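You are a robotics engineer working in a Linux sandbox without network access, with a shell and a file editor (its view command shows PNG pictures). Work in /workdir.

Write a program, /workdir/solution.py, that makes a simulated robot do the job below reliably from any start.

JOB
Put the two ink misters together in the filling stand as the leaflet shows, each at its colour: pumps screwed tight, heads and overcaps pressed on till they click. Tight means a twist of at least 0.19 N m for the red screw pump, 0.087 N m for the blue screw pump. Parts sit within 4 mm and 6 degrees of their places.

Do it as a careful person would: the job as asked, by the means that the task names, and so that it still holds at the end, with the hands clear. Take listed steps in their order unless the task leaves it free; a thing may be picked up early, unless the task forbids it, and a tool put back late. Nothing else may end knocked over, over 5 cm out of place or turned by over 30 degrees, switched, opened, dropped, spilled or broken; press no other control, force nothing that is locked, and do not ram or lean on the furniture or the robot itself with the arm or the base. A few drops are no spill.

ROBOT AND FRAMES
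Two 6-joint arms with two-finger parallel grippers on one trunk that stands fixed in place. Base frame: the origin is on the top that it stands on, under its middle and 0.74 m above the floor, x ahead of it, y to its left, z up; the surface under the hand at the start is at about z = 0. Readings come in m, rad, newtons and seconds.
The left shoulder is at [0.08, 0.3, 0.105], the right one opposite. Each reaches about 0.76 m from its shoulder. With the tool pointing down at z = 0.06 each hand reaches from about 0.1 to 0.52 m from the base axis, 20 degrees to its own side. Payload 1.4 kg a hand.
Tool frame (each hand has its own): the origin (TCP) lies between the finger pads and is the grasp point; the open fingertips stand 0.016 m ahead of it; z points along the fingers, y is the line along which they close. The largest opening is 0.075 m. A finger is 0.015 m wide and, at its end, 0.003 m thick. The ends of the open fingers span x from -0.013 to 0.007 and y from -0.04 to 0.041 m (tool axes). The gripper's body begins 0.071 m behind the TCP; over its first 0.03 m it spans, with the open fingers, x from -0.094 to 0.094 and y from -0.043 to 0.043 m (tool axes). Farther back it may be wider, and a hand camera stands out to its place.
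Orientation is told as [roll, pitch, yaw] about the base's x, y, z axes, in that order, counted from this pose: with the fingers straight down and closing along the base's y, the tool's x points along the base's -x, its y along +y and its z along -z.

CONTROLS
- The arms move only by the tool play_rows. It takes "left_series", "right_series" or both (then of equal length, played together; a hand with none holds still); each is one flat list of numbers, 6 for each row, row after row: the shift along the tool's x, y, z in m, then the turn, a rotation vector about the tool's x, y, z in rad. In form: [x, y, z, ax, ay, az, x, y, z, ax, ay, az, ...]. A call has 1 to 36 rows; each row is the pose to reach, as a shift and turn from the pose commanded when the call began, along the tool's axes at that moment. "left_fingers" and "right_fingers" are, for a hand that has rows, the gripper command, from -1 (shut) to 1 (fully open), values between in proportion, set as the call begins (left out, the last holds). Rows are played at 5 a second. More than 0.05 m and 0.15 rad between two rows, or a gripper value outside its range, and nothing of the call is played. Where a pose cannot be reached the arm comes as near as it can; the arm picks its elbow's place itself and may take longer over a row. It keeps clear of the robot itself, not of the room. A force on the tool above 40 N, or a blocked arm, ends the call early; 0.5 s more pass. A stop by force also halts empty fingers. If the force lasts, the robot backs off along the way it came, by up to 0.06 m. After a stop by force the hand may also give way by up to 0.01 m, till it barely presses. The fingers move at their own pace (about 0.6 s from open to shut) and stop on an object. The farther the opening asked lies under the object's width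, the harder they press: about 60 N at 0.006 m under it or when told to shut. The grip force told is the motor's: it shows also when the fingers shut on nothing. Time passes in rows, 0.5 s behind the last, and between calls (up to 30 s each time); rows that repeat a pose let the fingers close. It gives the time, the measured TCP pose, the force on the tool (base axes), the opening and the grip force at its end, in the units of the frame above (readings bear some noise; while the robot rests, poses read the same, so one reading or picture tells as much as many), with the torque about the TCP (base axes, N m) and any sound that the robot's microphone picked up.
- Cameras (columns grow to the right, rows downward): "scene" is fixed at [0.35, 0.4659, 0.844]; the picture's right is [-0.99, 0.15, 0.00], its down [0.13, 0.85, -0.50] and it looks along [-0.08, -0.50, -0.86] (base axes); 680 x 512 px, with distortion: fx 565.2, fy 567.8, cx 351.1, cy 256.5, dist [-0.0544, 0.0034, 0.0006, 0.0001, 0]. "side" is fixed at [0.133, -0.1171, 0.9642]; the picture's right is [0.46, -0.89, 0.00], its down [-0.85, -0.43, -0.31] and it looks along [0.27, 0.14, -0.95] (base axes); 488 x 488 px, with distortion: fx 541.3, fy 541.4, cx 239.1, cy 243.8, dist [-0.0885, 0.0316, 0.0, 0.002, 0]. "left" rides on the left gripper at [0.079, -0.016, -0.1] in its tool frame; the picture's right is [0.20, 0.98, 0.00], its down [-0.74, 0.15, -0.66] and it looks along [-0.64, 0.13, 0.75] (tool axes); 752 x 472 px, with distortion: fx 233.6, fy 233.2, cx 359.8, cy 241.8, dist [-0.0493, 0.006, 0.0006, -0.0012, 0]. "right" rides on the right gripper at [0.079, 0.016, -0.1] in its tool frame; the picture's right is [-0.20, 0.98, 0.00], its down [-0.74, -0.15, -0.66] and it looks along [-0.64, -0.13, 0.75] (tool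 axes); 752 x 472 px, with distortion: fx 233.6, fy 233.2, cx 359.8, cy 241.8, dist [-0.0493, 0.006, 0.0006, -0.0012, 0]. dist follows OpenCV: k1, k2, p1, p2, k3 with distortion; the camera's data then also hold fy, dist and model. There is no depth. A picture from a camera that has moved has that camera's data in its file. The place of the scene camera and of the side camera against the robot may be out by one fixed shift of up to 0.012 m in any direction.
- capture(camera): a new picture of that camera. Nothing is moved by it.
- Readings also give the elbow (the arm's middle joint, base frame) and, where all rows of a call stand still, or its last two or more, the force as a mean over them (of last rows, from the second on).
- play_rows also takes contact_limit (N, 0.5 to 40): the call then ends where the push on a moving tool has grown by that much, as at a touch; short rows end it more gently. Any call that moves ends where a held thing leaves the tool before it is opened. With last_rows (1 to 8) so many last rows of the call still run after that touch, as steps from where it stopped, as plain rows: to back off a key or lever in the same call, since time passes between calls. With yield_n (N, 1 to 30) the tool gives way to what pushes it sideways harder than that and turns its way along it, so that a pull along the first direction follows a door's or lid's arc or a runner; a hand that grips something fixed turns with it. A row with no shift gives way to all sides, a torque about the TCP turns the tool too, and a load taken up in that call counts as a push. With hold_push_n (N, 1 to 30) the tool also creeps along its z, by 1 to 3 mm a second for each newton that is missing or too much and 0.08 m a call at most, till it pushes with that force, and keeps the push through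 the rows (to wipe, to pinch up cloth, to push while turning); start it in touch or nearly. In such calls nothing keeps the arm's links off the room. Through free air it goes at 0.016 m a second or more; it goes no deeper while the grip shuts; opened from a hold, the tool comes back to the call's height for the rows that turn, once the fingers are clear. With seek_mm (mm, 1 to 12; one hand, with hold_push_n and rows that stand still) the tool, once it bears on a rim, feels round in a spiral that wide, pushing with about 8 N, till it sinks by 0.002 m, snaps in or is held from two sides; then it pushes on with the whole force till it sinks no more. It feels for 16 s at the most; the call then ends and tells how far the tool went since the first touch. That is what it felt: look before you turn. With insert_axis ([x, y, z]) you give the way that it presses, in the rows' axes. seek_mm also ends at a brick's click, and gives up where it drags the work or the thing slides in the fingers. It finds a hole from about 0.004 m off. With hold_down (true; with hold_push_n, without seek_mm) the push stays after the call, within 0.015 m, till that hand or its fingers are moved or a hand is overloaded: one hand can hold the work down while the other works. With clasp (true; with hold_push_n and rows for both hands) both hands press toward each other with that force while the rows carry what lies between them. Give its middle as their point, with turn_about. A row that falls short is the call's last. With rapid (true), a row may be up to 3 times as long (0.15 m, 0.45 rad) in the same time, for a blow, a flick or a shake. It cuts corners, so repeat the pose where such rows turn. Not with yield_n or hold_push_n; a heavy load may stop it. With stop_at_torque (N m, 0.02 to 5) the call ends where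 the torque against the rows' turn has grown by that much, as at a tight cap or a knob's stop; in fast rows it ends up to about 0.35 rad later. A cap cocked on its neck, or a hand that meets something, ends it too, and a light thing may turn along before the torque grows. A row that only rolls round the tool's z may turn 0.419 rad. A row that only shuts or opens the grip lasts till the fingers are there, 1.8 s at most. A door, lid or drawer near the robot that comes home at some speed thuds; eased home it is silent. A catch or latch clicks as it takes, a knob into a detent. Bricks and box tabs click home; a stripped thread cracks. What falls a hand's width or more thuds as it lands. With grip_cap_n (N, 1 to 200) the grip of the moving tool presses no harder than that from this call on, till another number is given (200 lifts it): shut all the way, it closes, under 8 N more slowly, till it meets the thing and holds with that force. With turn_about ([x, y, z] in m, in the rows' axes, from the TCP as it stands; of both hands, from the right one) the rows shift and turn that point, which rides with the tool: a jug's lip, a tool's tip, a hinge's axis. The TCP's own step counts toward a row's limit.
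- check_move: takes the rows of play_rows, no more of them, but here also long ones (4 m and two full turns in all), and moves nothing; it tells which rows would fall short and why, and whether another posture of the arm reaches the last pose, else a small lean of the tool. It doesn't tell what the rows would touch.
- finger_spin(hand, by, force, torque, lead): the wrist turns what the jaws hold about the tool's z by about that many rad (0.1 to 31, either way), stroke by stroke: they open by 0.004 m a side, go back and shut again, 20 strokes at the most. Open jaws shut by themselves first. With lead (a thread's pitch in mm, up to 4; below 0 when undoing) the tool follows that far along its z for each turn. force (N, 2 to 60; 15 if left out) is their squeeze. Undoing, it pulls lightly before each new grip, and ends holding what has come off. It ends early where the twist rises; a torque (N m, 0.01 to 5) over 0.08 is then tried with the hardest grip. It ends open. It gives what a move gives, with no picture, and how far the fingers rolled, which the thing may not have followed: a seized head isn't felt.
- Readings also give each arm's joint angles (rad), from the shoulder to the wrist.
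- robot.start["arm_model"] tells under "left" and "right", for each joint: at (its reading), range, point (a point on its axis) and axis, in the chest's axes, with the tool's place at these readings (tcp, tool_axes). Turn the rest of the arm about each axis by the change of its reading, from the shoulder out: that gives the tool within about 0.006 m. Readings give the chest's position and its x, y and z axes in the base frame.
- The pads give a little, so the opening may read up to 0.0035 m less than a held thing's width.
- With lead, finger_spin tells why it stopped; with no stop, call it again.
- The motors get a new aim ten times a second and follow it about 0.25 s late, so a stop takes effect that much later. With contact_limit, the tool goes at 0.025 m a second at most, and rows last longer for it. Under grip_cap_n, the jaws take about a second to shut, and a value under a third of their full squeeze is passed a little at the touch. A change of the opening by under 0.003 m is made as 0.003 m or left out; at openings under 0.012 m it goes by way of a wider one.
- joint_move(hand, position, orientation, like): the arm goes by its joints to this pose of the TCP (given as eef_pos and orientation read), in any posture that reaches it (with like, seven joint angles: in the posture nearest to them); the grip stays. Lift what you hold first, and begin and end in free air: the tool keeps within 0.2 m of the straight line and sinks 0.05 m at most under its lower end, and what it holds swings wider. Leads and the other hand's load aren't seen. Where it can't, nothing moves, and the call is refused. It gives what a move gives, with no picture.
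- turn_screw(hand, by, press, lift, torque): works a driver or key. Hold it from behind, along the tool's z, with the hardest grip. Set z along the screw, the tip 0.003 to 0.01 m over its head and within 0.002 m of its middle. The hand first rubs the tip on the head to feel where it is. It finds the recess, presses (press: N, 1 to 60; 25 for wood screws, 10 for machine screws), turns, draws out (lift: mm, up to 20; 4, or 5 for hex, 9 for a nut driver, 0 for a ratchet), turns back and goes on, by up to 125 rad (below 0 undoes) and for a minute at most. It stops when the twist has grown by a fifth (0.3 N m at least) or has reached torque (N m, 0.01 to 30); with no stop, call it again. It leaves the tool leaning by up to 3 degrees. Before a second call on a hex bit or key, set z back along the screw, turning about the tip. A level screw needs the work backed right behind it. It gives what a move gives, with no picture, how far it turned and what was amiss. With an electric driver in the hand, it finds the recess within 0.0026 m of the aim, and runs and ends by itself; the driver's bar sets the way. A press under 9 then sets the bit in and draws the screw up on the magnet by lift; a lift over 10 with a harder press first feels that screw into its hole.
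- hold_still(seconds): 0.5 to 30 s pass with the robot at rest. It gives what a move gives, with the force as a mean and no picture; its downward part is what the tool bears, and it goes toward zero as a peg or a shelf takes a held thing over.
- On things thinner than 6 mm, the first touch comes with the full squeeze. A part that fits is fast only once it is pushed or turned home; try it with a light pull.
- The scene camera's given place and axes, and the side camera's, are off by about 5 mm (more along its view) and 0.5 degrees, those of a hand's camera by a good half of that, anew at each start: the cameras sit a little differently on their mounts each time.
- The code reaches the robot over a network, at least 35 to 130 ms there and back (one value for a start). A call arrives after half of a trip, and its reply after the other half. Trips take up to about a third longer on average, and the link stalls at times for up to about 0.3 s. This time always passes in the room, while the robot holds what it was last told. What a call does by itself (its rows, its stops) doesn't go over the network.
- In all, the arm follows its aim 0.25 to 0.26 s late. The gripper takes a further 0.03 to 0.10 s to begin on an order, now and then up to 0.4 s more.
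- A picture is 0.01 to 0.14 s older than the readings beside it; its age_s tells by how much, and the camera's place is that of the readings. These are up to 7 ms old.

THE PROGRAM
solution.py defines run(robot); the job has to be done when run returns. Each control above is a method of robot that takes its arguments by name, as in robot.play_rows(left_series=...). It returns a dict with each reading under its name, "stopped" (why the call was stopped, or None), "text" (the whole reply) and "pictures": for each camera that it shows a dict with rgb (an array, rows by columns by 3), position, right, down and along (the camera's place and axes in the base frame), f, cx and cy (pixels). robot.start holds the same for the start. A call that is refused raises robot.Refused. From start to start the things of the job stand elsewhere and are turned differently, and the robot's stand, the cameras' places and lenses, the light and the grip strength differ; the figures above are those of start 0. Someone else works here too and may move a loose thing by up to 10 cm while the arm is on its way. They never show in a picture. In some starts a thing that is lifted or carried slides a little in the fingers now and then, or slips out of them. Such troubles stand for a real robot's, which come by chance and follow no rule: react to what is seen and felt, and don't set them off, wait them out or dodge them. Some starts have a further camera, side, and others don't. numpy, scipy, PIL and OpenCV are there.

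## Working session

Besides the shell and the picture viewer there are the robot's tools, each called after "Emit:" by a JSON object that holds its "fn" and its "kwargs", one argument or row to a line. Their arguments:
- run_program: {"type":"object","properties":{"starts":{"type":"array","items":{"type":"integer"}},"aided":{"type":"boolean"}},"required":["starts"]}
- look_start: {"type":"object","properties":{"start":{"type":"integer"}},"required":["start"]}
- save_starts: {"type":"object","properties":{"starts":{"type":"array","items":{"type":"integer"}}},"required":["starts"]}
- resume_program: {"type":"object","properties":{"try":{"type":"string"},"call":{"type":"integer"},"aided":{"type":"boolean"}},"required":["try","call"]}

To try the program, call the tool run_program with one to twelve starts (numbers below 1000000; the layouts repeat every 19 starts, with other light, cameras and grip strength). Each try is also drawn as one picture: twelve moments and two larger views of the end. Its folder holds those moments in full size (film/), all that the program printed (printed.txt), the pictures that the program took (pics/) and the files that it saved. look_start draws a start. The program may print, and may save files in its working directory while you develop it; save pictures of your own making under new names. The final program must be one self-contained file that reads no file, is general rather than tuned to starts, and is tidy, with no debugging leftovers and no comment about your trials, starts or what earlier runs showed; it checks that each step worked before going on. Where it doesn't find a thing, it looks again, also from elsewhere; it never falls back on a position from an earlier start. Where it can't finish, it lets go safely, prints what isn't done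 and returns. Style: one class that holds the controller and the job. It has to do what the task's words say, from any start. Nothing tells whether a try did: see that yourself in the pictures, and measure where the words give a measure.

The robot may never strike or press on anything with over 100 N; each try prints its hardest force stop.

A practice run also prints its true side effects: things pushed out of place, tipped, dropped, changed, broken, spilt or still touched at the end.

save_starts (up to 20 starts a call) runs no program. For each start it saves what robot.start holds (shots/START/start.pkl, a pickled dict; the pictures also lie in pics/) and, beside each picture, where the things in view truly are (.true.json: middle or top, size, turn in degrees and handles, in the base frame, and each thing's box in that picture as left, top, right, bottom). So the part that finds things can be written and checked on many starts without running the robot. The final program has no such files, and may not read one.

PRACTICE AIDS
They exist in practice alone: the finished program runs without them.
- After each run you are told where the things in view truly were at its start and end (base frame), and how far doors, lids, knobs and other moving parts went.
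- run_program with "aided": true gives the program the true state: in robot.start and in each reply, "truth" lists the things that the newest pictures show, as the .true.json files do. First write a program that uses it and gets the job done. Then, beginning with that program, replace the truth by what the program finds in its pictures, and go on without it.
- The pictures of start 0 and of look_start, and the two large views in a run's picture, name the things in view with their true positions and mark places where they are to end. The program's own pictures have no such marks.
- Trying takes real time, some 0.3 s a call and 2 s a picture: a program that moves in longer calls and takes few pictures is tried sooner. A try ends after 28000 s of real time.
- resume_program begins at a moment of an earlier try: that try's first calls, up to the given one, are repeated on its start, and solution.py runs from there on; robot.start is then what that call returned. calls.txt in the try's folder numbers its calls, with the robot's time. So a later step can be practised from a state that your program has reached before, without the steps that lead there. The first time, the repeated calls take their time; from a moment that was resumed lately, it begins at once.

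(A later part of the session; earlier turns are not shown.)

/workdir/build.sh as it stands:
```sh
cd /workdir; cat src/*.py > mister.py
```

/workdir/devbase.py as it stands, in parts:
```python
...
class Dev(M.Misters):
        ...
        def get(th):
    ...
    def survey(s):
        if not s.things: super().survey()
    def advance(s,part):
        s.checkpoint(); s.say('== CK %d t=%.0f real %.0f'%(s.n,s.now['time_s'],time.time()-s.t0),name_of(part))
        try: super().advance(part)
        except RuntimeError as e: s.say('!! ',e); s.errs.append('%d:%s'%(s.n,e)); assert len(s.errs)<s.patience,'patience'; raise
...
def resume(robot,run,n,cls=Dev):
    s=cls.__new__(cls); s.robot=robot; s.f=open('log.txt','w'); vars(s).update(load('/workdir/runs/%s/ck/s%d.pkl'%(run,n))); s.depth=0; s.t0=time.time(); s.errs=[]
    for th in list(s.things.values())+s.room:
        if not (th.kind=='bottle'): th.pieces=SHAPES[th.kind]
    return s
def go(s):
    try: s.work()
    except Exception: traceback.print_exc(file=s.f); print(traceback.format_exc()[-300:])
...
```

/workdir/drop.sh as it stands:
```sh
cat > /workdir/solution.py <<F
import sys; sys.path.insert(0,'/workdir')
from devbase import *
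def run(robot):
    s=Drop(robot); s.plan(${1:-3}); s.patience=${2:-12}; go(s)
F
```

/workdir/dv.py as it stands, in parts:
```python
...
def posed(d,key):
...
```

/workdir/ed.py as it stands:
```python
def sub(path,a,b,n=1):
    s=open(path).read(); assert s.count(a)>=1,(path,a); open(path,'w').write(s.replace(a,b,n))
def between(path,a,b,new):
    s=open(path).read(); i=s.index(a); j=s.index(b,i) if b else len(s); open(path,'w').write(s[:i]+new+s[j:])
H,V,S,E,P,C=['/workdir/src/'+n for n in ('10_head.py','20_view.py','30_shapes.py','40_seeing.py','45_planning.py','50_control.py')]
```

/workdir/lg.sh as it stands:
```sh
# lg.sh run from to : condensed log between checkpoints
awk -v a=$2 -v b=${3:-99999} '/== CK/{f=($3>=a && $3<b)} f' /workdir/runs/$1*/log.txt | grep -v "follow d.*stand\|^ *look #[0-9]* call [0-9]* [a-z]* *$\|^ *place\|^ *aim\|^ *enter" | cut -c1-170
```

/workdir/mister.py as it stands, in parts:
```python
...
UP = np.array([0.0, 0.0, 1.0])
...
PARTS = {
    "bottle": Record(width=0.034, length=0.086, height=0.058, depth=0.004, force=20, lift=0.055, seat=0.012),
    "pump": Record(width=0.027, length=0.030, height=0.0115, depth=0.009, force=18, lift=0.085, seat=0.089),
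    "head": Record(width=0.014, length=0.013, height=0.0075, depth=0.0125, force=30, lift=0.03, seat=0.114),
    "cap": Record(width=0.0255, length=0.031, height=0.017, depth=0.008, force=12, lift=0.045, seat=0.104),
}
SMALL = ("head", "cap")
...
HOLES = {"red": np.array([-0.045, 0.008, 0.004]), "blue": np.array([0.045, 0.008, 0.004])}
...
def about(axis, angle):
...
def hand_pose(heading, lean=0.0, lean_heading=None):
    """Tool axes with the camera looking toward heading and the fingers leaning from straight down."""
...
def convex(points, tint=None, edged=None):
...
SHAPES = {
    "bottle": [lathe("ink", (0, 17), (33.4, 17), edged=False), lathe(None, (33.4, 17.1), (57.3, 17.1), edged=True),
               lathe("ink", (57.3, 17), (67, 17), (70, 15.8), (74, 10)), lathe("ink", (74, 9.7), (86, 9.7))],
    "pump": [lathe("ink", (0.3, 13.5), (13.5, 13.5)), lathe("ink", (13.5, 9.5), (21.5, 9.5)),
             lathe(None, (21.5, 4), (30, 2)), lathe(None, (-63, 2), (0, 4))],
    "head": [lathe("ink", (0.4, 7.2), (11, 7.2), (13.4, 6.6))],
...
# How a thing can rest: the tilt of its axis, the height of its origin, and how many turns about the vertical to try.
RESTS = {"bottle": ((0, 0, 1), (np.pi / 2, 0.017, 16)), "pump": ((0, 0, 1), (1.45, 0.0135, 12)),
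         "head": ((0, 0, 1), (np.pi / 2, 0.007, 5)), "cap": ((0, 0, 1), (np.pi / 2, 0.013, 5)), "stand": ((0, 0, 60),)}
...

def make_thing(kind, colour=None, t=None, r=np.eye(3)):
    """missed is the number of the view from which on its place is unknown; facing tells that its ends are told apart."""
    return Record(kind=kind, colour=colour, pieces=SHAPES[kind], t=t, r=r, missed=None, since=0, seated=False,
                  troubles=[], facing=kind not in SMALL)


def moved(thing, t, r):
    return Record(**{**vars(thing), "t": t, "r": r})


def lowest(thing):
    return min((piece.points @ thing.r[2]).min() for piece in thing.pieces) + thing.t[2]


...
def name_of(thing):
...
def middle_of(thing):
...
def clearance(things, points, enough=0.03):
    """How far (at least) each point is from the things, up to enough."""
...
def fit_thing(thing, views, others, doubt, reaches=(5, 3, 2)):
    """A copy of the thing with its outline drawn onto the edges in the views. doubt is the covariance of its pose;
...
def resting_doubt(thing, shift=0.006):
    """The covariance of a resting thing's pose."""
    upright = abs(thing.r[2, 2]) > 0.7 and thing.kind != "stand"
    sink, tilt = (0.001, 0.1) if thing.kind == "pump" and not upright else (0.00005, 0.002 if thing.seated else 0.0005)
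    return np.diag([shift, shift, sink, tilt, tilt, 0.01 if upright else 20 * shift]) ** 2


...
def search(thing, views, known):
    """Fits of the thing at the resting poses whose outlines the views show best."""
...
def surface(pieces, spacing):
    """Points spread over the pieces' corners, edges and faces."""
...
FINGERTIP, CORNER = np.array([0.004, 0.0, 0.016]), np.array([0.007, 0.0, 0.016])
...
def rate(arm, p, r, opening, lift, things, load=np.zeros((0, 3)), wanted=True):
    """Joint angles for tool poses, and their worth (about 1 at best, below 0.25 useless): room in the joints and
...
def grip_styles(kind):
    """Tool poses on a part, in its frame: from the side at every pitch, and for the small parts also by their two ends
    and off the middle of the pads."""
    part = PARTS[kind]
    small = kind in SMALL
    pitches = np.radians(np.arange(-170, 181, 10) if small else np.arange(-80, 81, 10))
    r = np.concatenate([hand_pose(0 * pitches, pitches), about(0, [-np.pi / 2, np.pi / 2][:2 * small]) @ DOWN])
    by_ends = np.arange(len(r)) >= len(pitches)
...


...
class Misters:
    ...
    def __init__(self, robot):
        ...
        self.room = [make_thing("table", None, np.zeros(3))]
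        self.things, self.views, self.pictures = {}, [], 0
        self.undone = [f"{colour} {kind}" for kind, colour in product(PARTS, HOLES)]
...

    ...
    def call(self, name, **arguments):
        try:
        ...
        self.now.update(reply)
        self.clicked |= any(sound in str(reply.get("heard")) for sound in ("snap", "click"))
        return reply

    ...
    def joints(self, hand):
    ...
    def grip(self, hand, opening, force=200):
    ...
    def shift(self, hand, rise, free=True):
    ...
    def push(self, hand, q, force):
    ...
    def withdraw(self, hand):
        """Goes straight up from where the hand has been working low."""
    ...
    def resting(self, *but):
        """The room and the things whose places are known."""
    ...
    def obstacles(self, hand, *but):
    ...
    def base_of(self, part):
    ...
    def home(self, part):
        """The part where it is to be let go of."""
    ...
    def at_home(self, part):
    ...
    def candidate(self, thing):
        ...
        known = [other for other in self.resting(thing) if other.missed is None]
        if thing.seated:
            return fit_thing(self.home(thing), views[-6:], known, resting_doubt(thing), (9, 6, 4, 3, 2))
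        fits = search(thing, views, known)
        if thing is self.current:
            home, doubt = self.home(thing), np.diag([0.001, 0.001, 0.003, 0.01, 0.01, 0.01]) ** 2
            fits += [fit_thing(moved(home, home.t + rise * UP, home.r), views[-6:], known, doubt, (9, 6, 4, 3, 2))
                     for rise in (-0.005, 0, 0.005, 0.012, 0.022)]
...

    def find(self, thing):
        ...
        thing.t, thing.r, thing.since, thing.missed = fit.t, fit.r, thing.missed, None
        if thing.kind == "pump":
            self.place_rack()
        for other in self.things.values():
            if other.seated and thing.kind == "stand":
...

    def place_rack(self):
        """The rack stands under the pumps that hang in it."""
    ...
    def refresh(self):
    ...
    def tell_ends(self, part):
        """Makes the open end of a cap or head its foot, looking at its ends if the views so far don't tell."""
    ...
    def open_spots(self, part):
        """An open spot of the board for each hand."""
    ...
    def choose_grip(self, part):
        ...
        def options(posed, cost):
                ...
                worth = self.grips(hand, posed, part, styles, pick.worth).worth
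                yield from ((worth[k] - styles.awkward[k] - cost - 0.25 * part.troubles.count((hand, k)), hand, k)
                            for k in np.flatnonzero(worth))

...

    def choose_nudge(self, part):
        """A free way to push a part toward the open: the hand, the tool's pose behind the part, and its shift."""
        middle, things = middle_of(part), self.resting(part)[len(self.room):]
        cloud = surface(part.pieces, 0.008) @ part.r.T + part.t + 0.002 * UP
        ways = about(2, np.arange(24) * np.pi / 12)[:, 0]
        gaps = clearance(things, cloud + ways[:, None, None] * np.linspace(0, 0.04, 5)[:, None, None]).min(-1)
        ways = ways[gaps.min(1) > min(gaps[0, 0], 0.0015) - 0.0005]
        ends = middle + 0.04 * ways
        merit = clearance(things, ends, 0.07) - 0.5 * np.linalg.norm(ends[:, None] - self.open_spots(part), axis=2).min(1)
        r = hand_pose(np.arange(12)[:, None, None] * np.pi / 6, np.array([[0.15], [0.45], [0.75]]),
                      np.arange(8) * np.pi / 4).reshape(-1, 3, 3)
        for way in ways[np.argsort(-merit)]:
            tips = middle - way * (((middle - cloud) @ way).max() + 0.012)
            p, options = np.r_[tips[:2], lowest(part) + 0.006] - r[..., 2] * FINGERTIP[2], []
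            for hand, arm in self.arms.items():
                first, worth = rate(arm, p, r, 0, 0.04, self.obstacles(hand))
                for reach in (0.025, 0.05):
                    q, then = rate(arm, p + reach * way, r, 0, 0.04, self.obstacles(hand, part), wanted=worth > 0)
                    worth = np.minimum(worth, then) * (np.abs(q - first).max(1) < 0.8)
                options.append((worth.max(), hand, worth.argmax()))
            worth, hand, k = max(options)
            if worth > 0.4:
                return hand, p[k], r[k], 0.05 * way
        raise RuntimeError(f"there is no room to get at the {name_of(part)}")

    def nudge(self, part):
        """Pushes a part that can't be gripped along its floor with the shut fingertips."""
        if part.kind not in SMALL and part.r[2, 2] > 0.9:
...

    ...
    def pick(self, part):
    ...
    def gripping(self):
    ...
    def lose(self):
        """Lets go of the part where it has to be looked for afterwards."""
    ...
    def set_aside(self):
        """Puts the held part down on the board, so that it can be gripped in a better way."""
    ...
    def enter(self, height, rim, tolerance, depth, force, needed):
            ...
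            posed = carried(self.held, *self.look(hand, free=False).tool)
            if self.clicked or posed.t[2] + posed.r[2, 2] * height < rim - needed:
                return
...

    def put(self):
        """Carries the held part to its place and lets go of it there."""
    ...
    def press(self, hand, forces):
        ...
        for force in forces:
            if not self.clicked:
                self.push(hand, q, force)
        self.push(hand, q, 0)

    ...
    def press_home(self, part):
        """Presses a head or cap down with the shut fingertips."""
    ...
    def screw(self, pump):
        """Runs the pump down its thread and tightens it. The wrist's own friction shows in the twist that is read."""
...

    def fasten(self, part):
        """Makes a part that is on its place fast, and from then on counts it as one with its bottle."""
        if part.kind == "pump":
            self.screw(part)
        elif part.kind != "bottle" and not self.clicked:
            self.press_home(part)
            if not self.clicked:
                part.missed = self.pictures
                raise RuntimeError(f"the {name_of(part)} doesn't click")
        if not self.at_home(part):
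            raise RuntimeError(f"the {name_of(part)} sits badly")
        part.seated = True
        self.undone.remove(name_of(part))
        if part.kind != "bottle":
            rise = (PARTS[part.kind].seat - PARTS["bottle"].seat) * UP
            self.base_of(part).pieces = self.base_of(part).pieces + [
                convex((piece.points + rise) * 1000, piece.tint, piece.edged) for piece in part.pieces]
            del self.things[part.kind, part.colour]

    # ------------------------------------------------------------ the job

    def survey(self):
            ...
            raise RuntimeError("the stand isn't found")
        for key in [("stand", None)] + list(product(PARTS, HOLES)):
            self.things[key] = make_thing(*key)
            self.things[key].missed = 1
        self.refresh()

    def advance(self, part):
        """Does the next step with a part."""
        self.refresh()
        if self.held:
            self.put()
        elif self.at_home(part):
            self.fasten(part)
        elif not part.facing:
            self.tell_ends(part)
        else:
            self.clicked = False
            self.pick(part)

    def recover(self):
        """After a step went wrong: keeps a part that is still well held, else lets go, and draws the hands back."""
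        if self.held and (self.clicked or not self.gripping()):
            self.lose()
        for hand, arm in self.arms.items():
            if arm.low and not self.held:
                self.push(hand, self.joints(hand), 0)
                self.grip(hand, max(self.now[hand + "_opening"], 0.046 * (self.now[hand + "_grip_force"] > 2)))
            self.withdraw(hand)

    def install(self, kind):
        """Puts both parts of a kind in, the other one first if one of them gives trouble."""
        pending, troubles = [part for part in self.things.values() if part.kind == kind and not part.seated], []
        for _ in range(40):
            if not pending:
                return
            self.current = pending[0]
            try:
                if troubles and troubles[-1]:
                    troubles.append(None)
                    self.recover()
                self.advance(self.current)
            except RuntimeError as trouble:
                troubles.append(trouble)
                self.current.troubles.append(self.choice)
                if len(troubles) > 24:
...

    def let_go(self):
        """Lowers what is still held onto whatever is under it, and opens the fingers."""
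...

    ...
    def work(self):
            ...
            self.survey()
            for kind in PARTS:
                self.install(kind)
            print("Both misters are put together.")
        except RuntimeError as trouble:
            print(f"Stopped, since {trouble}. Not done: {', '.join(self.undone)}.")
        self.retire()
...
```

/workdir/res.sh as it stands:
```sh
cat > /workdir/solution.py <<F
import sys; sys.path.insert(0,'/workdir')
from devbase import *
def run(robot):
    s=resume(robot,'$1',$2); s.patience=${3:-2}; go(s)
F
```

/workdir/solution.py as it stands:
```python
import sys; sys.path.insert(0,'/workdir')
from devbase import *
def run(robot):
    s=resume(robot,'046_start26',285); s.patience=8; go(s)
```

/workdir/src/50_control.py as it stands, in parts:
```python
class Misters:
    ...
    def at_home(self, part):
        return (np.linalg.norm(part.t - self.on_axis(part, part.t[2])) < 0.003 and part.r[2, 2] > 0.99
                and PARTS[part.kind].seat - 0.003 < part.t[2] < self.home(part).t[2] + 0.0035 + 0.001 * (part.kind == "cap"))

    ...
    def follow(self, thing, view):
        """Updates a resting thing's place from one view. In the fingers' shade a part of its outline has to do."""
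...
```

View /workdir/view/a.png

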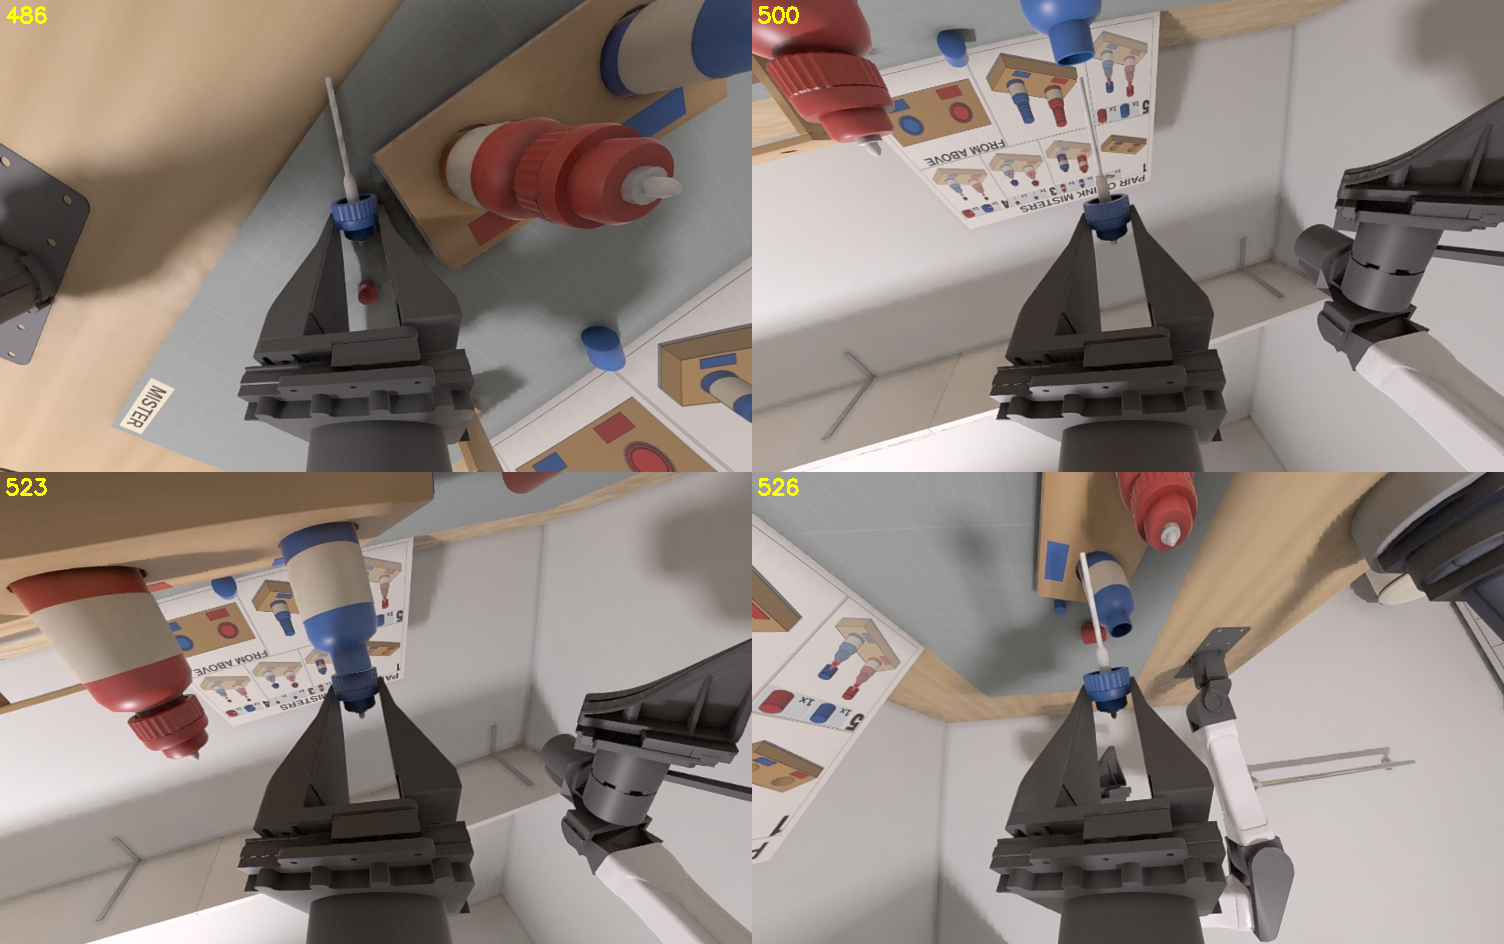

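```bash
cd /workdir && cat > /tmp/e2.py <<'E'
from ed import *
sub(S,'(1.45, 0.0135, 12)','(np.pi / 2, 0.0135, 12)')
between(S,'def make_thing(','def moved(','''def make_thing(kind, colour=None, t=None, r=np.eye(3)):
    """missed is the number of the view from which on its place is unknown; facing tells that its ends are told apart;
    tried lists the grips and pushes that didn't do."""
    return Record(kind=kind, colour=colour, pieces=SHAPES[kind], t=t, r=r, missed=1 if t is None else None, since=0,
                  facing=kind not in SMALL, clicked=False, seated=False, tried=[], put_off=0)


''')
sub(E,'''    sink, tilt = (0.001, 0.1) if thing.kind == "pump" and not upright else (0.00005, 0.002 if thing.seated else 0.0005)
''','''    sink, tilt = (0.001, 0.05) if leans(thing) else (0.00005, 0.002 if thing.seated else 0.0005)
''')
sub(S,'def lowest(thing):','''def leans(thing):
    """Whether a thing neither stands nor lies flat."""
    return 0.05 < abs(thing.r[2, 2]) < 0.997


def lowest(thing):''')
sub(P,'np.radians(np.arange(-170, 181, 10) if small else np.arange(-80, 81, 10))','np.radians(np.arange(-170, 181, 10))')
s=open(C).read()
s=s.replace('part.troubles','part.tried').replace('self.current.troubles','self.current.tried')
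open(C,'w').write(s)
between(C,'        self.things, self.views, self.pictures = {}, [], 0','    # ---','''        self.things = {key: make_thing(*key) for key in [("stand", None), *product(PARTS, HOLES)]}
        self.views, self.pictures = [], 0
        self.current, self.choice, self.held = None, None, None

''')
sub(C,'''        self.clicked |= any(sound in str(reply.get("heard")) for sound in ("snap", "click"))
''','''        if self.current and any(sound in str(reply.get("heard")) for sound in ("snap", "click")):
            self.current.clicked = True
''')
sub(C,'''        if thing.seated:
            return fit_thing(self.home(thing), views[-6:], known, resting_doubt(thing), (9, 6, 4, 3, 2))
        fits = search(thing, views, known)
''','''        fits = search(thing, views, known)
        if thing.seated:
            fits += [fit_thing(self.home(thing), views[-6:], known, resting_doubt(thing), (9, 6, 4, 3, 2))]
''')
sub(C,'''        if thing.kind == "pump":
            self.place_rack()
''','''        thing.seated = thing.seated and self.at_home(thing)
        if thing.kind == "pump":
            self.place_rack()
''')
between(C,'    def choose_nudge(self, part):','    def nudge(self, part):','''    def choose_nudge(self, part):
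        """A free way to push a part toward the open: the hand, the tool's pose behind the part, and its shift."""
        middle, things = middle_of(part), self.resting(part)[len(self.room):]
        cloud = surface([piece for piece in part.pieces if piece.edged], 0.008) @ part.r.T + part.t + 0.002 * UP
        ways = about(2, np.arange(24) * np.pi / 12)[:, 0]
        gaps = clearance(things, cloud + ways[:, None, None] * np.linspace(0, 0.04, 5)[:, None, None]).min(-1)
        ends = middle + 0.04 * ways
        merit = clearance(things, ends, 0.07) - 0.5 * np.linalg.norm(ends[:, None] - self.open_spots(part), axis=2).min(1)
        merit -= [0.01 * part.tried.count(k) for k in range(len(ways))]
        r = hand_pose(np.arange(12)[:, None, None] * np.pi / 6, np.array([[0.15], [0.45], [0.75]]),
                      np.arange(8) * np.pi / 4).reshape(-1, 3, 3)
        for k in sorted(np.flatnonzero(gaps.min(1) > min(gaps[0, 0], 0.0015) - 0.0005), key=lambda k: -merit[k]):
            tips = middle - ways[k] * (((middle - cloud) @ ways[k]).max() + 0.012)
            p, options = np.r_[tips[:2], lowest(part) + 0.006] - r[..., 2] * FINGERTIP[2], []
            for hand, arm in self.arms.items():
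                first, worth = rate(arm, p, r, 0, 0.04, self.obstacles(hand))
                for reach in (0.025, 0.05):
                    q, then = rate(arm, p + reach * ways[k], r, 0, 0.04, self.obstacles(hand, part), wanted=worth > 0)
                    worth = np.minimum(worth, then) * (np.abs(q - first).max(1) < 0.8)
                options.append((worth.max(), hand, worth.argmax()))
            worth, hand, pose = max(options)
            if worth > 0.4:
                part.tried.append(k)
                return hand, p[pose], r[pose], 0.05 * ways[k]
        raise RuntimeError(f"there is no room to get at the {name_of(part)}")

''')
sub(C,'''        held.patience = len(part.tried) + (1 if part.kind in SMALL else 5)
''','''        held.patience = len(part.tried) + (-1 if leans(part) else 1 if part.kind in SMALL else 5)
''')
sub(C,'if self.clicked or posed.t[2]','if part.clicked or posed.t[2]')
sub(C,'''            if not self.clicked:
                self.push(hand, q, force)''','''            if not self.current.clicked:
                self.push(hand, q, force)''')
between(C,'    def fasten(self, part):','    # ------------------------------------------------------------ the job','''    def fasten(self, part):
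        """Makes a part that is on its place fast, and from then on counts it as one with its bottle."""
        if part.kind == "pump":
            self.screw(part)
        elif part.kind in SMALL and not part.clicked:
            self.press_home(part)
            if not part.clicked:
                part.missed = self.pictures
                raise RuntimeError(f"the {name_of(part)} doesn't click")
        part.seated = True
        if part.kind != "bottle":
            rise = (PARTS[part.kind].seat - PARTS["bottle"].seat) * UP
            self.base_of(part).pieces = self.base_of(part).pieces + [
                convex((piece.points + rise) * 1000, piece.tint, piece.edged) for piece in part.pieces]
            del self.things[part.kind, part.colour]

''')
between(C,'        for key in [("stand", None)] + list(product(PARTS, HOLES)):','    def let_go(self):','''        self.refresh()

    def undone(self):
        return [part for part in self.things.values() if part.kind in PARTS and not part.seated]

    def advance(self):
        """Does the next step with a part of the first kind that isn't done."""
        self.refresh()
        parts = [part for part in self.undone() if part.kind == self.undone()[0].kind]
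        part = self.current = min(parts, key=lambda part: part.put_off)
        if self.held:
            self.put() if self.held.thing is part else self.set_aside()
        elif self.at_home(part):
            self.fasten(part)
        elif not part.facing:
            self.tell_ends(part)
        else:
            part.clicked = False
            self.pick(part)

    def recover(self):
        """After a step went wrong: keeps a part that is still well held, else lets go, and draws the hands back."""
        if self.held and (self.held.thing.clicked or not self.gripping()):
            self.lose()
        for hand, arm in self.arms.items():
            if arm.low and not self.held:
                self.push(hand, self.joints(hand), 0)
                self.grip(hand, max(self.now[hand + "_opening"], 0.046 * (self.now[hand + "_grip_force"] > 2)))
            self.withdraw(hand)

    def assemble(self):
        """Goes on step by step. A part that can't be got at is looked at anew, and the other of its kind goes first."""
        trouble, setbacks = None, 0
        for _ in range(120):
            try:
                if trouble:
                    self.recover()
                self.advance()
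                trouble = None
            except RuntimeError as error:
                trouble, setbacks = error, setbacks + 1
                if setbacks > 30:
                    raise
                if self.current:
                    self.current.tried.append(self.choice)
                if "no room" in str(trouble) and not self.held:
                    self.current.missed, self.current.put_off = self.pictures + 1, setbacks
            if not self.undone():
                return
        raise RuntimeError("it makes no headway")

''')
sub(C,'''            for kind in PARTS:
                self.install(kind)
''','''            self.assemble()
''')
sub(C,"Not done: {', '.join(self.undone)}.","Not done: {', '.join(map(name_of, self.undone()))}.")
s=open('/workdir/devbase.py').read()
s=s.replace("        if not s.things: super().survey()","        if not s.views: super().survey()")
s=s.replace("    def advance(s,part):","    def advance(s):").replace("time.time()-s.t0),name_of(part))","time.time()-s.t0),name_of(min([p for p in s.undone() if p.kind==s.undone()[0].kind],key=lambda p:p.put_off)))").replace("super().advance(part)","super().advance()")
s=s.replace("        if not (th.kind=='bottle'): th.pieces=SHAPES[th.kind]\n","""        if not (th.kind=='bottle'): th.pieces=SHAPES[th.kind]
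        if not hasattr(th,'tried'): th.tried=th.troubles; th.put_off=0; th.clicked=th is s.current and s.clicked
    vars(s).pop('undone',None)
""")
open('/workdir/devbase.py','w').write(s)
E
sh py /tmp/e2.py && sh build.sh && grep -n "self.clicked\|troubles\|self.undone" mister.py
```

```text
1662:        parts = [part for part in self.undone() if part.kind == self.undone()[0].kind]
1701:            if not self.undone():
1731:            print(f"Stopped, since {trouble}. Not done: {', '.join(map(name_of, self.undone()))}.")
```

```bash
cd /workdir && cat > /tmp/e3.py <<'E'
from ed import *
between(S,'def leans(thing):','def lowest(','''def aslant(thing):
    return 0.05 < abs(thing.r[2, 2]) < 0.9


''')
sub(E,'leans(thing)','aslant(thing)'); sub(C,'leans(part)','aslant(part)')
sub(C,'part.tried.append(k)','part.tried.append(int(k))')
sub(C,'''        thing.seated = thing.seated and self.at_home(thing)
''','''        if thing.seated:
            self.follow(self.base_of(thing), self.views[-1])
            thing.seated = self.at_home(thing)
''')
sub(C,'part.r[2, 2] > 0.99\n','part.r[2, 2] > 0.996\n')
E
sh py /tmp/e3.py && sh build.sh && sh res.sh 047_start26 524 8
```

```text
(no output)
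```

Emit:
{"fn": "resume_program", "kwargs": {
  "try": "047_start26",
  "call": 239,
  "aided": true
}}

```text
start 26: the program ran to its end; ended at 1178 s after 641 calls; force stops 0; side effects: none; picture: runs/048_start26/film.png
truly, at the start (base frame, m): filling stand middle [0.282, 0.013, 0.023], turned 76.0 degrees; red spray bottle middle [0.383, 0.049, 0.051], turned 1.0 degrees; blue spray bottle middle [0.381, -0.02, 0.051], turned -155.0 degrees; red screw pump middle [0.425, -0.273, 0.066], turned -90.0 degrees; red spray head middle [0.281, -0.13, 0.015], turned -114.0 degrees; red overcap middle [0.285, 0.179, 0.021], turned -167.0 degrees; blue screw pump middle [0.425, -0.207, 0.066], turned -90.0 degrees; blue spray head middle [0.325, 0.13, 0.015], turned -90.0 degrees; blue overcap middle [0.481, -0.041, 0.021], turned 166.0 degrees; pump rack middle [0.425, -0.24, 0.045], turned -90.0 degrees; mister project board middle [0.355, 0.0, 0.004], turned -90.0 degrees; mister leaflet middle [0.625, 0.0, 0.133], turned -90.0 degrees
truly, at the end (base frame, m): filling stand middle [0.282, 0.013, 0.023], turned 76.0 degrees; red spray bottle middle [0.264, -0.03, 0.055], turned -14.0 degrees; blue spray bottle middle [0.286, 0.057, 0.055], turned -136.0 degrees; red screw pump middle [0.264, -0.03, 0.074], turned 84.0 degrees; red spray head middle [0.281, -0.13, 0.015], turned -114.0 degrees; red overcap middle [0.286, 0.176, 0.02], turned -77.0 degrees; blue screw pump middle [0.425, -0.207, 0.066], turned -90.0 degrees; blue spray head middle [0.325, 0.13, 0.015], turned -90.0 degrees; blue overcap middle [0.48, -0.044, 0.02], turned -104.0 degrees; mister leaflet middle [0.625, 0.0, 0.133], turned -90.0 degrees; pump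 rack middle [0.425, -0.24, 0.045], turned -90.0 degrees; mister project board middle [0.355, 0.0, 0.004], turned -90.0 degrees
workdir/devbase.py", line 65, in advance
    except RuntimeError as e: s.say('!! ',e); s.errs.append('%d:%s'%(s.n,e)); assert len(s.errs)<s.patience,'patience'; raise
                                                                                     ^^^^^^^^^^^^^^^^^^^^^^
AssertionError: patience

calls 1165 t 1178 601:the blue bottle isn't found; 746:the blue bottle isn't found; 887:the blue bottle isn't found; 940:there is no room to grip the blue bottle; 1099:the blue bottle isn't found; 1153:there is no room to grip the blue bottle; 1159:there is no room to grip the blue bottle; 1165:there is no room to grip the blue bottle
```

```bash
cd /workdir && wc -l runs/047_start26/calls.txt; sed -n '1,3p;284,288p;523,526p' runs/047_start26/calls.txt | cut -c1-120
```

```text
986 runs/047_start26/calls.txt
1 1.4 s play_rows
2 2.8 s play_rows
3 3.5 s joint_move
284 687.3 s play_rows
285 688.9 s play_rows
286 689.9 s joint_move
287 691.5 s play_rows
288 691.5 s capture
523 1442.1 s capture
524 1445.4 s play_rows
525 1450.5 s play_rows
526 1450.5 s capture
```

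Emit:
{"fn": "resume_program", "kwargs": {
  "try": "047_start26",
  "call": 524,
  "aided": true
}}

```text
start 26: the program ran to its end; ended at 2424 s after 364 calls; force stops 0; side effects: none; picture: runs/049_start26/film.png
truly, at the start (base frame, m): filling stand middle [0.282, 0.013, 0.023], turned 76.0 degrees; red spray bottle middle [0.383, 0.049, 0.051], turned 1.0 degrees; blue spray bottle middle [0.381, -0.02, 0.051], turned -155.0 degrees; red screw pump middle [0.425, -0.273, 0.066], turned -90.0 degrees; red spray head middle [0.281, -0.13, 0.015], turned -114.0 degrees; red overcap middle [0.285, 0.179, 0.021], turned -167.0 degrees; blue screw pump middle [0.425, -0.207, 0.066], turned -90.0 degrees; blue spray head middle [0.325, 0.13, 0.015], turned -90.0 degrees; blue overcap middle [0.481, -0.041, 0.021], turned 166.0 degrees; pump rack middle [0.425, -0.24, 0.045], turned -90.0 degrees; mister project board middle [0.355, 0.0, 0.004], turned -90.0 degrees; mister leaflet middle [0.625, 0.0, 0.133], turned -90.0 degrees
truly, at the end (base frame, m): filling stand middle [0.282, 0.013, 0.023], turned 75.0 degrees; red spray bottle middle [0.263, -0.029, 0.055], turned -153.0 degrees; blue spray bottle middle [0.285, 0.059, 0.055], turned 57.0 degrees; red screw pump middle [0.263, -0.029, 0.072], turned 148.0 degrees; red spray head middle [0.263, -0.029, 0.121], turned -62.0 degrees; red overcap middle [0.263, -0.029, 0.12], turned -84.0 degrees; blue screw pump middle [0.285, 0.059, 0.072], turned 18.0 degrees; blue spray head middle [0.285, 0.059, 0.121], turned -109.0 degrees; blue overcap middle [0.285, 0.059, 0.12], turned 55.0 degrees; pump rack middle [0.425, -0.24, 0.045], turned -90.0 degrees; mister project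 board middle [0.355, 0.0, 0.004], turned -90.0 degrees
Both misters are put together.
calls 888 t 2424 568:the blue bottle isn't seen on its place; 764:things have moved; 768:the right arm has no free way; 823:things have moved
```

```bash
cd /workdir; sh lg.sh 049_start26 0 620 | grep -v "^ *fly\|glide\|follow d" | cut -c1-150 | head -90; sh lg.sh 049_start26 755 830 | grep -v "glide\|hold" | cut -c1-150 | head -70
```

```text
== CK 524 t=1445 real 0 blue pump
look_at [281.7  57.8  75.7]
found blue bottle [281.2  56.9  14.7] t9.4 TRUE [281.1  63.6  14.8] t11 y-138
set_aside
 hold sup 0.76 /59 blue pump [ 300.  -215.7  114.8] t90.9 TRUE [ 314.7 -192.7  112.6] t81 y26
 hold sup 0.82 /62 blue pump [ 301.7 -216.8   41.3] t90.0 TRUE [ 315.5 -193.5   38.9] t80 y27
 release
  grip 534 right 0.043 p [ 302.7 -232.4   30.4] l15 F [-0.9  0.4  0.4] Mz 0.02 op 43.2 g0
== CK 535 t=1486 real 41 blue bottle
look_at [ 300.9 -230.1   22.8]
 look #149 call 537 right  ['blue pump']
look_at [ 300.1 -232.    21.5]
found blue pump [ 299.6 -219.7   21.5] t90.0 TRUE [ 316.5 -203.1   21. ] t90 y-1
pick blue_bottle
 grip 540 left 0.05 p [256.2 360.1 166.5] l1 F [-1.1 -0.2 -0.4] Mz 0.01 op 49.9 g0
 grip 551 left 0 20 p [270.9  58.9  73.5] l29 F [0.  0.5 2.7] Mz -0.06 op 34.3 g18
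== CK 553 t=1534 real 80 blue bottle
put
   hold sup 0.75 /90 blue bottle [281.4  57.3  76.2] t0.9 TRUE [281.7  57.4  76. ] t1 y-157
   hold sup 0.81 /84 blue bottle [281.3  57.7  44.8] t1.0 TRUE [281.2  58.2  44. ] t0 y-157
  swing 561 left [18.1 -0.7 57.3] 0.01478 p [278.9  60.7  93.6] l19 F [-1.5  1.7  3. ] Mz 0.0 op 34.3 g17
 push 564 left . 3 p [290.9  50.7  82.8] l23 F [0.5 0.4 7.6] Mz 0.01 op 34.0 g16
 push 565 left . 0 p [292.2  51.5  83.6] l23 F [-1.8  1.   2.1] Mz -0.02 op 34.0 g16
 release
  grip 566 left 0.05 p [292.1  51.4  83.6] l23 F [ 0.1  0.3 -0.1] Mz -0.02 op 49.9 g0
 inspect sup 0.10/93 blue bottle [297.2  47.9  23.8] t3.4 TRUE [305.5  56.2  28.1] t22 y-162 
!!  the blue bottle isn't seen on its place
recover
== CK 568 t=1568 real 120 blue bottle
look_at [293.8  49.6  87.4]
found blue bottle [276.6  59.9  28.8] t21.7 TRUE [305.5  56.2  28.1] t22 y-162
pick blue_bottle
 grip 571 left 0.05 p [294.4  57.1 143.3] l34 F [-1.8  0.6 -1.1] Mz 0.02 op 49.9 g0
 grip 579 left 0 20 p [295.   49.1  84.9] l19 F [-0.6 -1.   3.3] Mz -0.01 op 34.5 g17
== CK 581 t=1597 real 148 blue bottle
put
   hold sup 0.79 /96 blue bottle [279.9  59.8  67.6] t1.4 TRUE [283.3  61.2  67. ] t2 y-137
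   hold sup 0.80 /100 blue bottle [280.9  57.9  43.2] t1.0 TRUE [281.4  59.1  43. ] t0 y-137
  swing 587 left [38.6 -0.5 46.2] 0.01323 p [279.8  60.2  93.7] l39 F [-1.6  0.6  3.7] Mz 0.04 op 34.5 g17
 push 590 left . 3 p [278.4  59.   73. ] l40 F [-1.   1.   7.7] Mz -0.01 op 34.5 g17
 push 591 left . 0 p [279.3  59.6  73.3] l40 F [ 0.8 -0.7  0.3] Mz -0.02 op 34.5 g17
 release
  grip 592 left 0.05 p [279.4  59.6  73.3] l40 F [ 0.6 -0.4  0.2] Mz 0.01 op 50.6 g0
 inspect sup 0.86/100 blue bottle [279.3  59.9  12. ] t0.0 TRUE [280.3  60.1  12. ] t0 y-137 
== CK 594 t=1620 real 176 blue bottle
== CK 594 t=1620 real 176 blue pump
pick blue_pump
 grip 595 right 0.043 p [ 256.9 -358.7  164.5] l5 F [-0.4 -0.1  0.1] Mz 0.04 op 43.2 g0
 grip 605 right 0 18 p [ 300.4 -231.6   28.2] l10 F [ 0.  -1.2  1.7] Mz 0.03 op 26.0 g16
== CK 607 t=1655 real 204 blue pump
put
   look #172 call 609 right UNGAUGED 
   hold sup 0.67 0.66 0.67 0.38 0.03 /57 blue pump [277.6  64.8 185.3] t1.5 TRUE [277.5  65.1 185.5] t3 y-175
   look #173 call 613 right UNGAUGED 
   hold sup 0.66 0.67 0.66 0.40 0.37 /56 blue pump [279.2  59.5 167.3] t1.1 TRUE [278.8  60.1 167.5] t2 y-175
  swing 614 right [74.   0.5 19.7] 0.01533 p [273.6  59.6 164.9] l79 F [-0.2 -1.5 -0.8] Mz 0.0 op 26.0 g16
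   hold sup 0.66 0.64 0.67 0.34 0.04 /55 blue pump [278.9  61.5 151.2] t1.3 TRUE [279.   62.1 151.5] t1 y-175
   look #176 call 621 right UNGAUGED 
   hold sup 0.68 0.67 0.67 0.46 0.07 /50 blue pump [280.1  59.3 105.3] t1.1 TRUE [280.8  60.1 105.5] t2 y-175
   look #177 call 625 right UNGAUGED 
   hold sup 0.60 0.58 0.54 0.42 0.48 /50 blue pump [278.6  59.6 102.8] t0.8 TRUE [278.8  61.1 103.5] t2 y-175
   look #178 call 629 right UNGAUGED 
   hold sup 0.63 0.64 0.65 0.47 0.40 /50 blue pump [280.1  58.5 102.7] t0.8 TRUE [280.   59.1 102.5] t1 y-175
   hold sup 0.62 0.62 0.61 0.45 0.03 /49 blue pump [280.   59.7 103.5] t0.8 TRUE [280.   60.1 103.5] t1 y-175
  swing 634 right [11.7  0.4  8.6] 0.01051 p [274.1  56.7 108.9] l80 F [-0.2 -1.6  0.1] Mz 0.02 op 26.0 g16
  push 635 right . 7 p [273.1  57.4 106.5] l80 F [-0.2 -0.4  7.4] Mz 0.04 op 26.0 g16
  push 636 right . 0 p [274.7  56.5 107.7] l80 F [-1.  -1.1  0.2] Mz 0.02 op 26.0 g16
  look #180 call 637 right UNGAUGED 
 release
  grip 638 right 0.043 p [274.9  56.5 107.8] l80 F [-1.   0.4 -0.5] Mz 0.0 op 43.0 g0
 look #181 call 640 right UNGAUGED 
 inspect sup 0.77/41 blue pump [280.6  59.3  95.1] t0.2 TRUE [280.3  60.1  94.5] t0 y-175 REL 0
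== CK 755 t=2049 real 606 blue head
== CK 755 t=2049 real 606 red cap
tell_ends red_cap
== CK 755 t=2049 real 606 red cap
pick red_cap
 grip 756 right 0.0415 p [ 258.5 -358.   163.8] l5 F [ 0.3  0.5 -0.6] Mz -0.03 op 41.4 g0
 fly 757 left . p [261.3 359.1 166.8] l2 F [ 0.8 -0.3  0.4] Mz 0.01 op 29.9 g0
 fly 758 right . p [267.3 179.9  85.7] l50 F [-0.8  0.5  1.2] Mz 0.04 op 41.4 g0
 follow d [-0.3 -3.1 -0. ] sup 0.92 red cap [295.  179.6  21. ] t90.0 TRUE [277.8 191.2  20. ] t90 y-77
 follow d [-0.2 -0.5 -0. ] sup 0.71 red cap [294.8 179.1  21. ] t90.0 TRUE [277.8 191.2  20. ] t90 y-77
 follow d [-0.2 -0.6 -0. ] sup 0.73 red cap [294.5 178.5  21. ] t90.0 TRUE [277.8 191.2  20. ] t90 y-77
!!  things have moved
recover
 push 765 right . 0 p [273.5 173.9  28.9] l50 F [-0.4 -0.8 -1.5] Mz 0.01 op 41.4 g0
 grip 766 right 0.0414 p [273.6 173.9  28.9] l50 F [ 0.1 -1.5 -0.5] Mz 0.0 op 41.4 g0
== CK 767 t=2077 real 626 red cap
pick red_cap
 grip 768 right 0.0415 p [273.4 173.   71.8] l50 F [-0.7  0.1 -0.9] Mz -0.06 op 41.4 g0
!!  the right arm has no free way
recover
== CK 768 t=2079 real 628 red cap
pick red_cap
 grip 769 right 0.0415 p [273.5 173.3  72.5] l50 F [-0.4 -0.7 -0.9] Mz -0.02 op 41.4 g0
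 fly 770 right . p [273.5 173.1  88.8] l50 F [-0.4  0.8  0.4] Mz 0.0 op 41.4 g0
 follow d [0.4 0.6 0. ] sup 0.92 red cap [295.  179.1  21. ] t90.0 TRUE [277.8 191.2  20. ] t90 y-77
 follow d [-0.1 -0.2 -0. ] sup 0.71 red cap [294.9 178.9  21. ] t90.0 TRUE [277.8 191.2  20. ] t90 y-77
 follow d [-0.4 -0.5 -0. ] sup 0.70 red cap [294.5 178.4  21. ] t90.0 TRUE [277.8 191.2  20. ] t90 y-77
 follow d [-0.1 -0.3 -0. ] sup 0.66 red cap [294.4 178.1  20.9] t90.0 TRUE [277.8 191.2  20. ] t90 y-77
 follow d [ 0.  -0.6 -0. ] sup 0.73 red cap [294.4 177.5  20.9] t90.0 TRUE [277.8 191.2  20. ] t90 y-77
 grip 781 right 0 12 p [271.4 171.9  24.7] l50 F [-1.5 -0.8  2.2] Mz 0.01 op 24.8 g14
== CK 783 t=2102 real 650 red cap
put
 fly 784 right . p [258.5 -32.8 173.8] l39 F [ 0.8 -0.4  0.5] Mz 0.04 op 24.8 g14
   follow d [0. 0. 0.] sup 0.55 red bottle [257.2 -29.4  12. ] t0.0 TRUE [257.3 -28.9  12. ] t0 y-153
   follow d [0. 0. 0.] sup 0.66 red bottle [257.2 -29.4  12. ] t0.0 TRUE [257.3 -28.9  12. ] t0 y-153
  swing 791 right [-11.6  -0.   20.3] 0.01228 p [259.9 -33.6 142.3] l40 F [-0.6  0.3  0.4] Mz 0.01 op 24.8 g14
   follow d [0. 0. 0.] sup 0.67 red bottle [257.2 -29.4  12. ] t0.0 TRUE [257.3 -28.9  12. ] t0 y-153
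   follow d [0. 0. 0.] sup 0.68 red bottle [257.2 -29.4  12. ] t0.0 TRUE [257.3 -28.9  12. ] t0 y-153
  swing 796 right [-11.3   0.1  20.1] 0.01424 p [258.7 -30.9 130.5] l41 F [-1.8 -0.4  3.2] Mz 0.01 op 24.8 g14
 release
  grip 798 right 0.0415 p [260.2 -31.7 125.5] l41 F [-0.8 -0.2  0.1] Mz 0.01 op 41.9 g0
 follow d [0.6 0.4 0. ] sup 0.73 red bottle [257.8 -29.   12. ] t0.1 TRUE [257.3 -28.9  12. ] t0 y-153
 inspect sup 0.79/36 red cap [258.  -28.9 106.6] t0.2 TRUE [257.3 -28.9 105.5] t0 y-84 
== CK 800 t=2151 real 703 red cap
press_home red_cap
 grip 801 right 0 20 p [260.8 -31.4 180.1] l41 F [ 0.8  0.8 -1.5] Mz -0.01 op 0.0 g0
 fly 802 right . p [254.7 -29.9 187.2] l21 F [-0.7 -2.5 -2.1] Mz -0.02 op 0.0 g0
  follow d [-0.7 -0.1 -0. ] sup 0.89 red bottle [257.1 -29.1  12. ] t0.0 TRUE [257.3 -28.9  12. ] t0 y-153
  follow d [-0.  0.  0.] sup 0.89 red bottle [257.1 -29.1  12. ] t0.1 TRUE [257.3 -28.9  12. ] t0 y-153
 swing 808 right [ 7.  0. 16.] 0.0105 p [258.  -27.9 152.2] l21 F [-1.  -1.4  1.2] Mz -0.02 op 0.0 g0
 push 809 right . 10 p [257.8 -27.1 150.8] l21 F [ 0.4  0.  14.1] Mz 0.02 op 0.0 g0
  [810 play_rows] None ['heard: snap']
 push 810 right . 16 p [256.7 -27.4 148.5] l20 F [-0.2 -0.7 17.9] Mz 0.0 op 0.0 g0
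 push 811 right . 0 p [258.6 -26.9 151.6] l21 F [-0.6 -0.6  0.4] Mz -0.01 op 0.0 g0
 grip 813 right 0.05 p [260.3 -27.  182.8] l21 F [-2.  -1.1 -1.2] Mz -0.01 op 50.4 g0
 follow d [0.1 0.2 0. ] sup 0.89 red bottle [257.2 -28.9  12. ] t0.1 TRUE [258.3 -28.9  12. ] t0 y-153
 inspect sup 0.86/46 red cap [257.3 -28.9 104.5] t0.1 TRUE [258.3 -28.9 104.5] t0 y-84 
== CK 814 t=2187 real 731 blue cap
tell_ends blue_cap
== CK 814 t=2187 real 731 blue cap
pick blue_cap
 grip 815 left 0.0415 p [258.7 358.7 166.6] l1 F [0.4 0.2 0.4] Mz -0.01 op 40.9 g0
 fly 816 right . p [ 257.4 -355.6  166.2] l5 F [ 1.8 -0.5  0.5] Mz 0.03 op 50.4 g0
 fly 817 left . p [469.7 -40.3  82.9] l40 F [-0.8 -0.4  0.6] Mz -0.01 op 40.9 g0
 follow d [-2.4 -2.8 -0. ] sup 0.89 blue cap [489.7 -47.7  21. ] t90.0 TRUE [479.1 -28.8  20. ] t90 y-104
 follow d [-0.6 -0.3 -0. ] sup 0.79 blue cap [489.1 -48.   21. ] t90.0 TRUE [479.1 -28.8  20. ] t90 y-104
!!  things have moved
recover
 push 824 left . 0 p [466.8 -43.4  55.7] l40 F [ 0.8 -0.5 -0.1] Mz 0.0 op 40.9 g0
 grip 825 left 0.0409 p [466.8 -43.4  55.8] l40 F [ 0.1 -0.7  0. ] Mz 0.01 op 40.9 g0
```

```bash
cd /workdir && sh drop.sh 3 10; rm -rf runs/048*
```

```text
(no output)
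```

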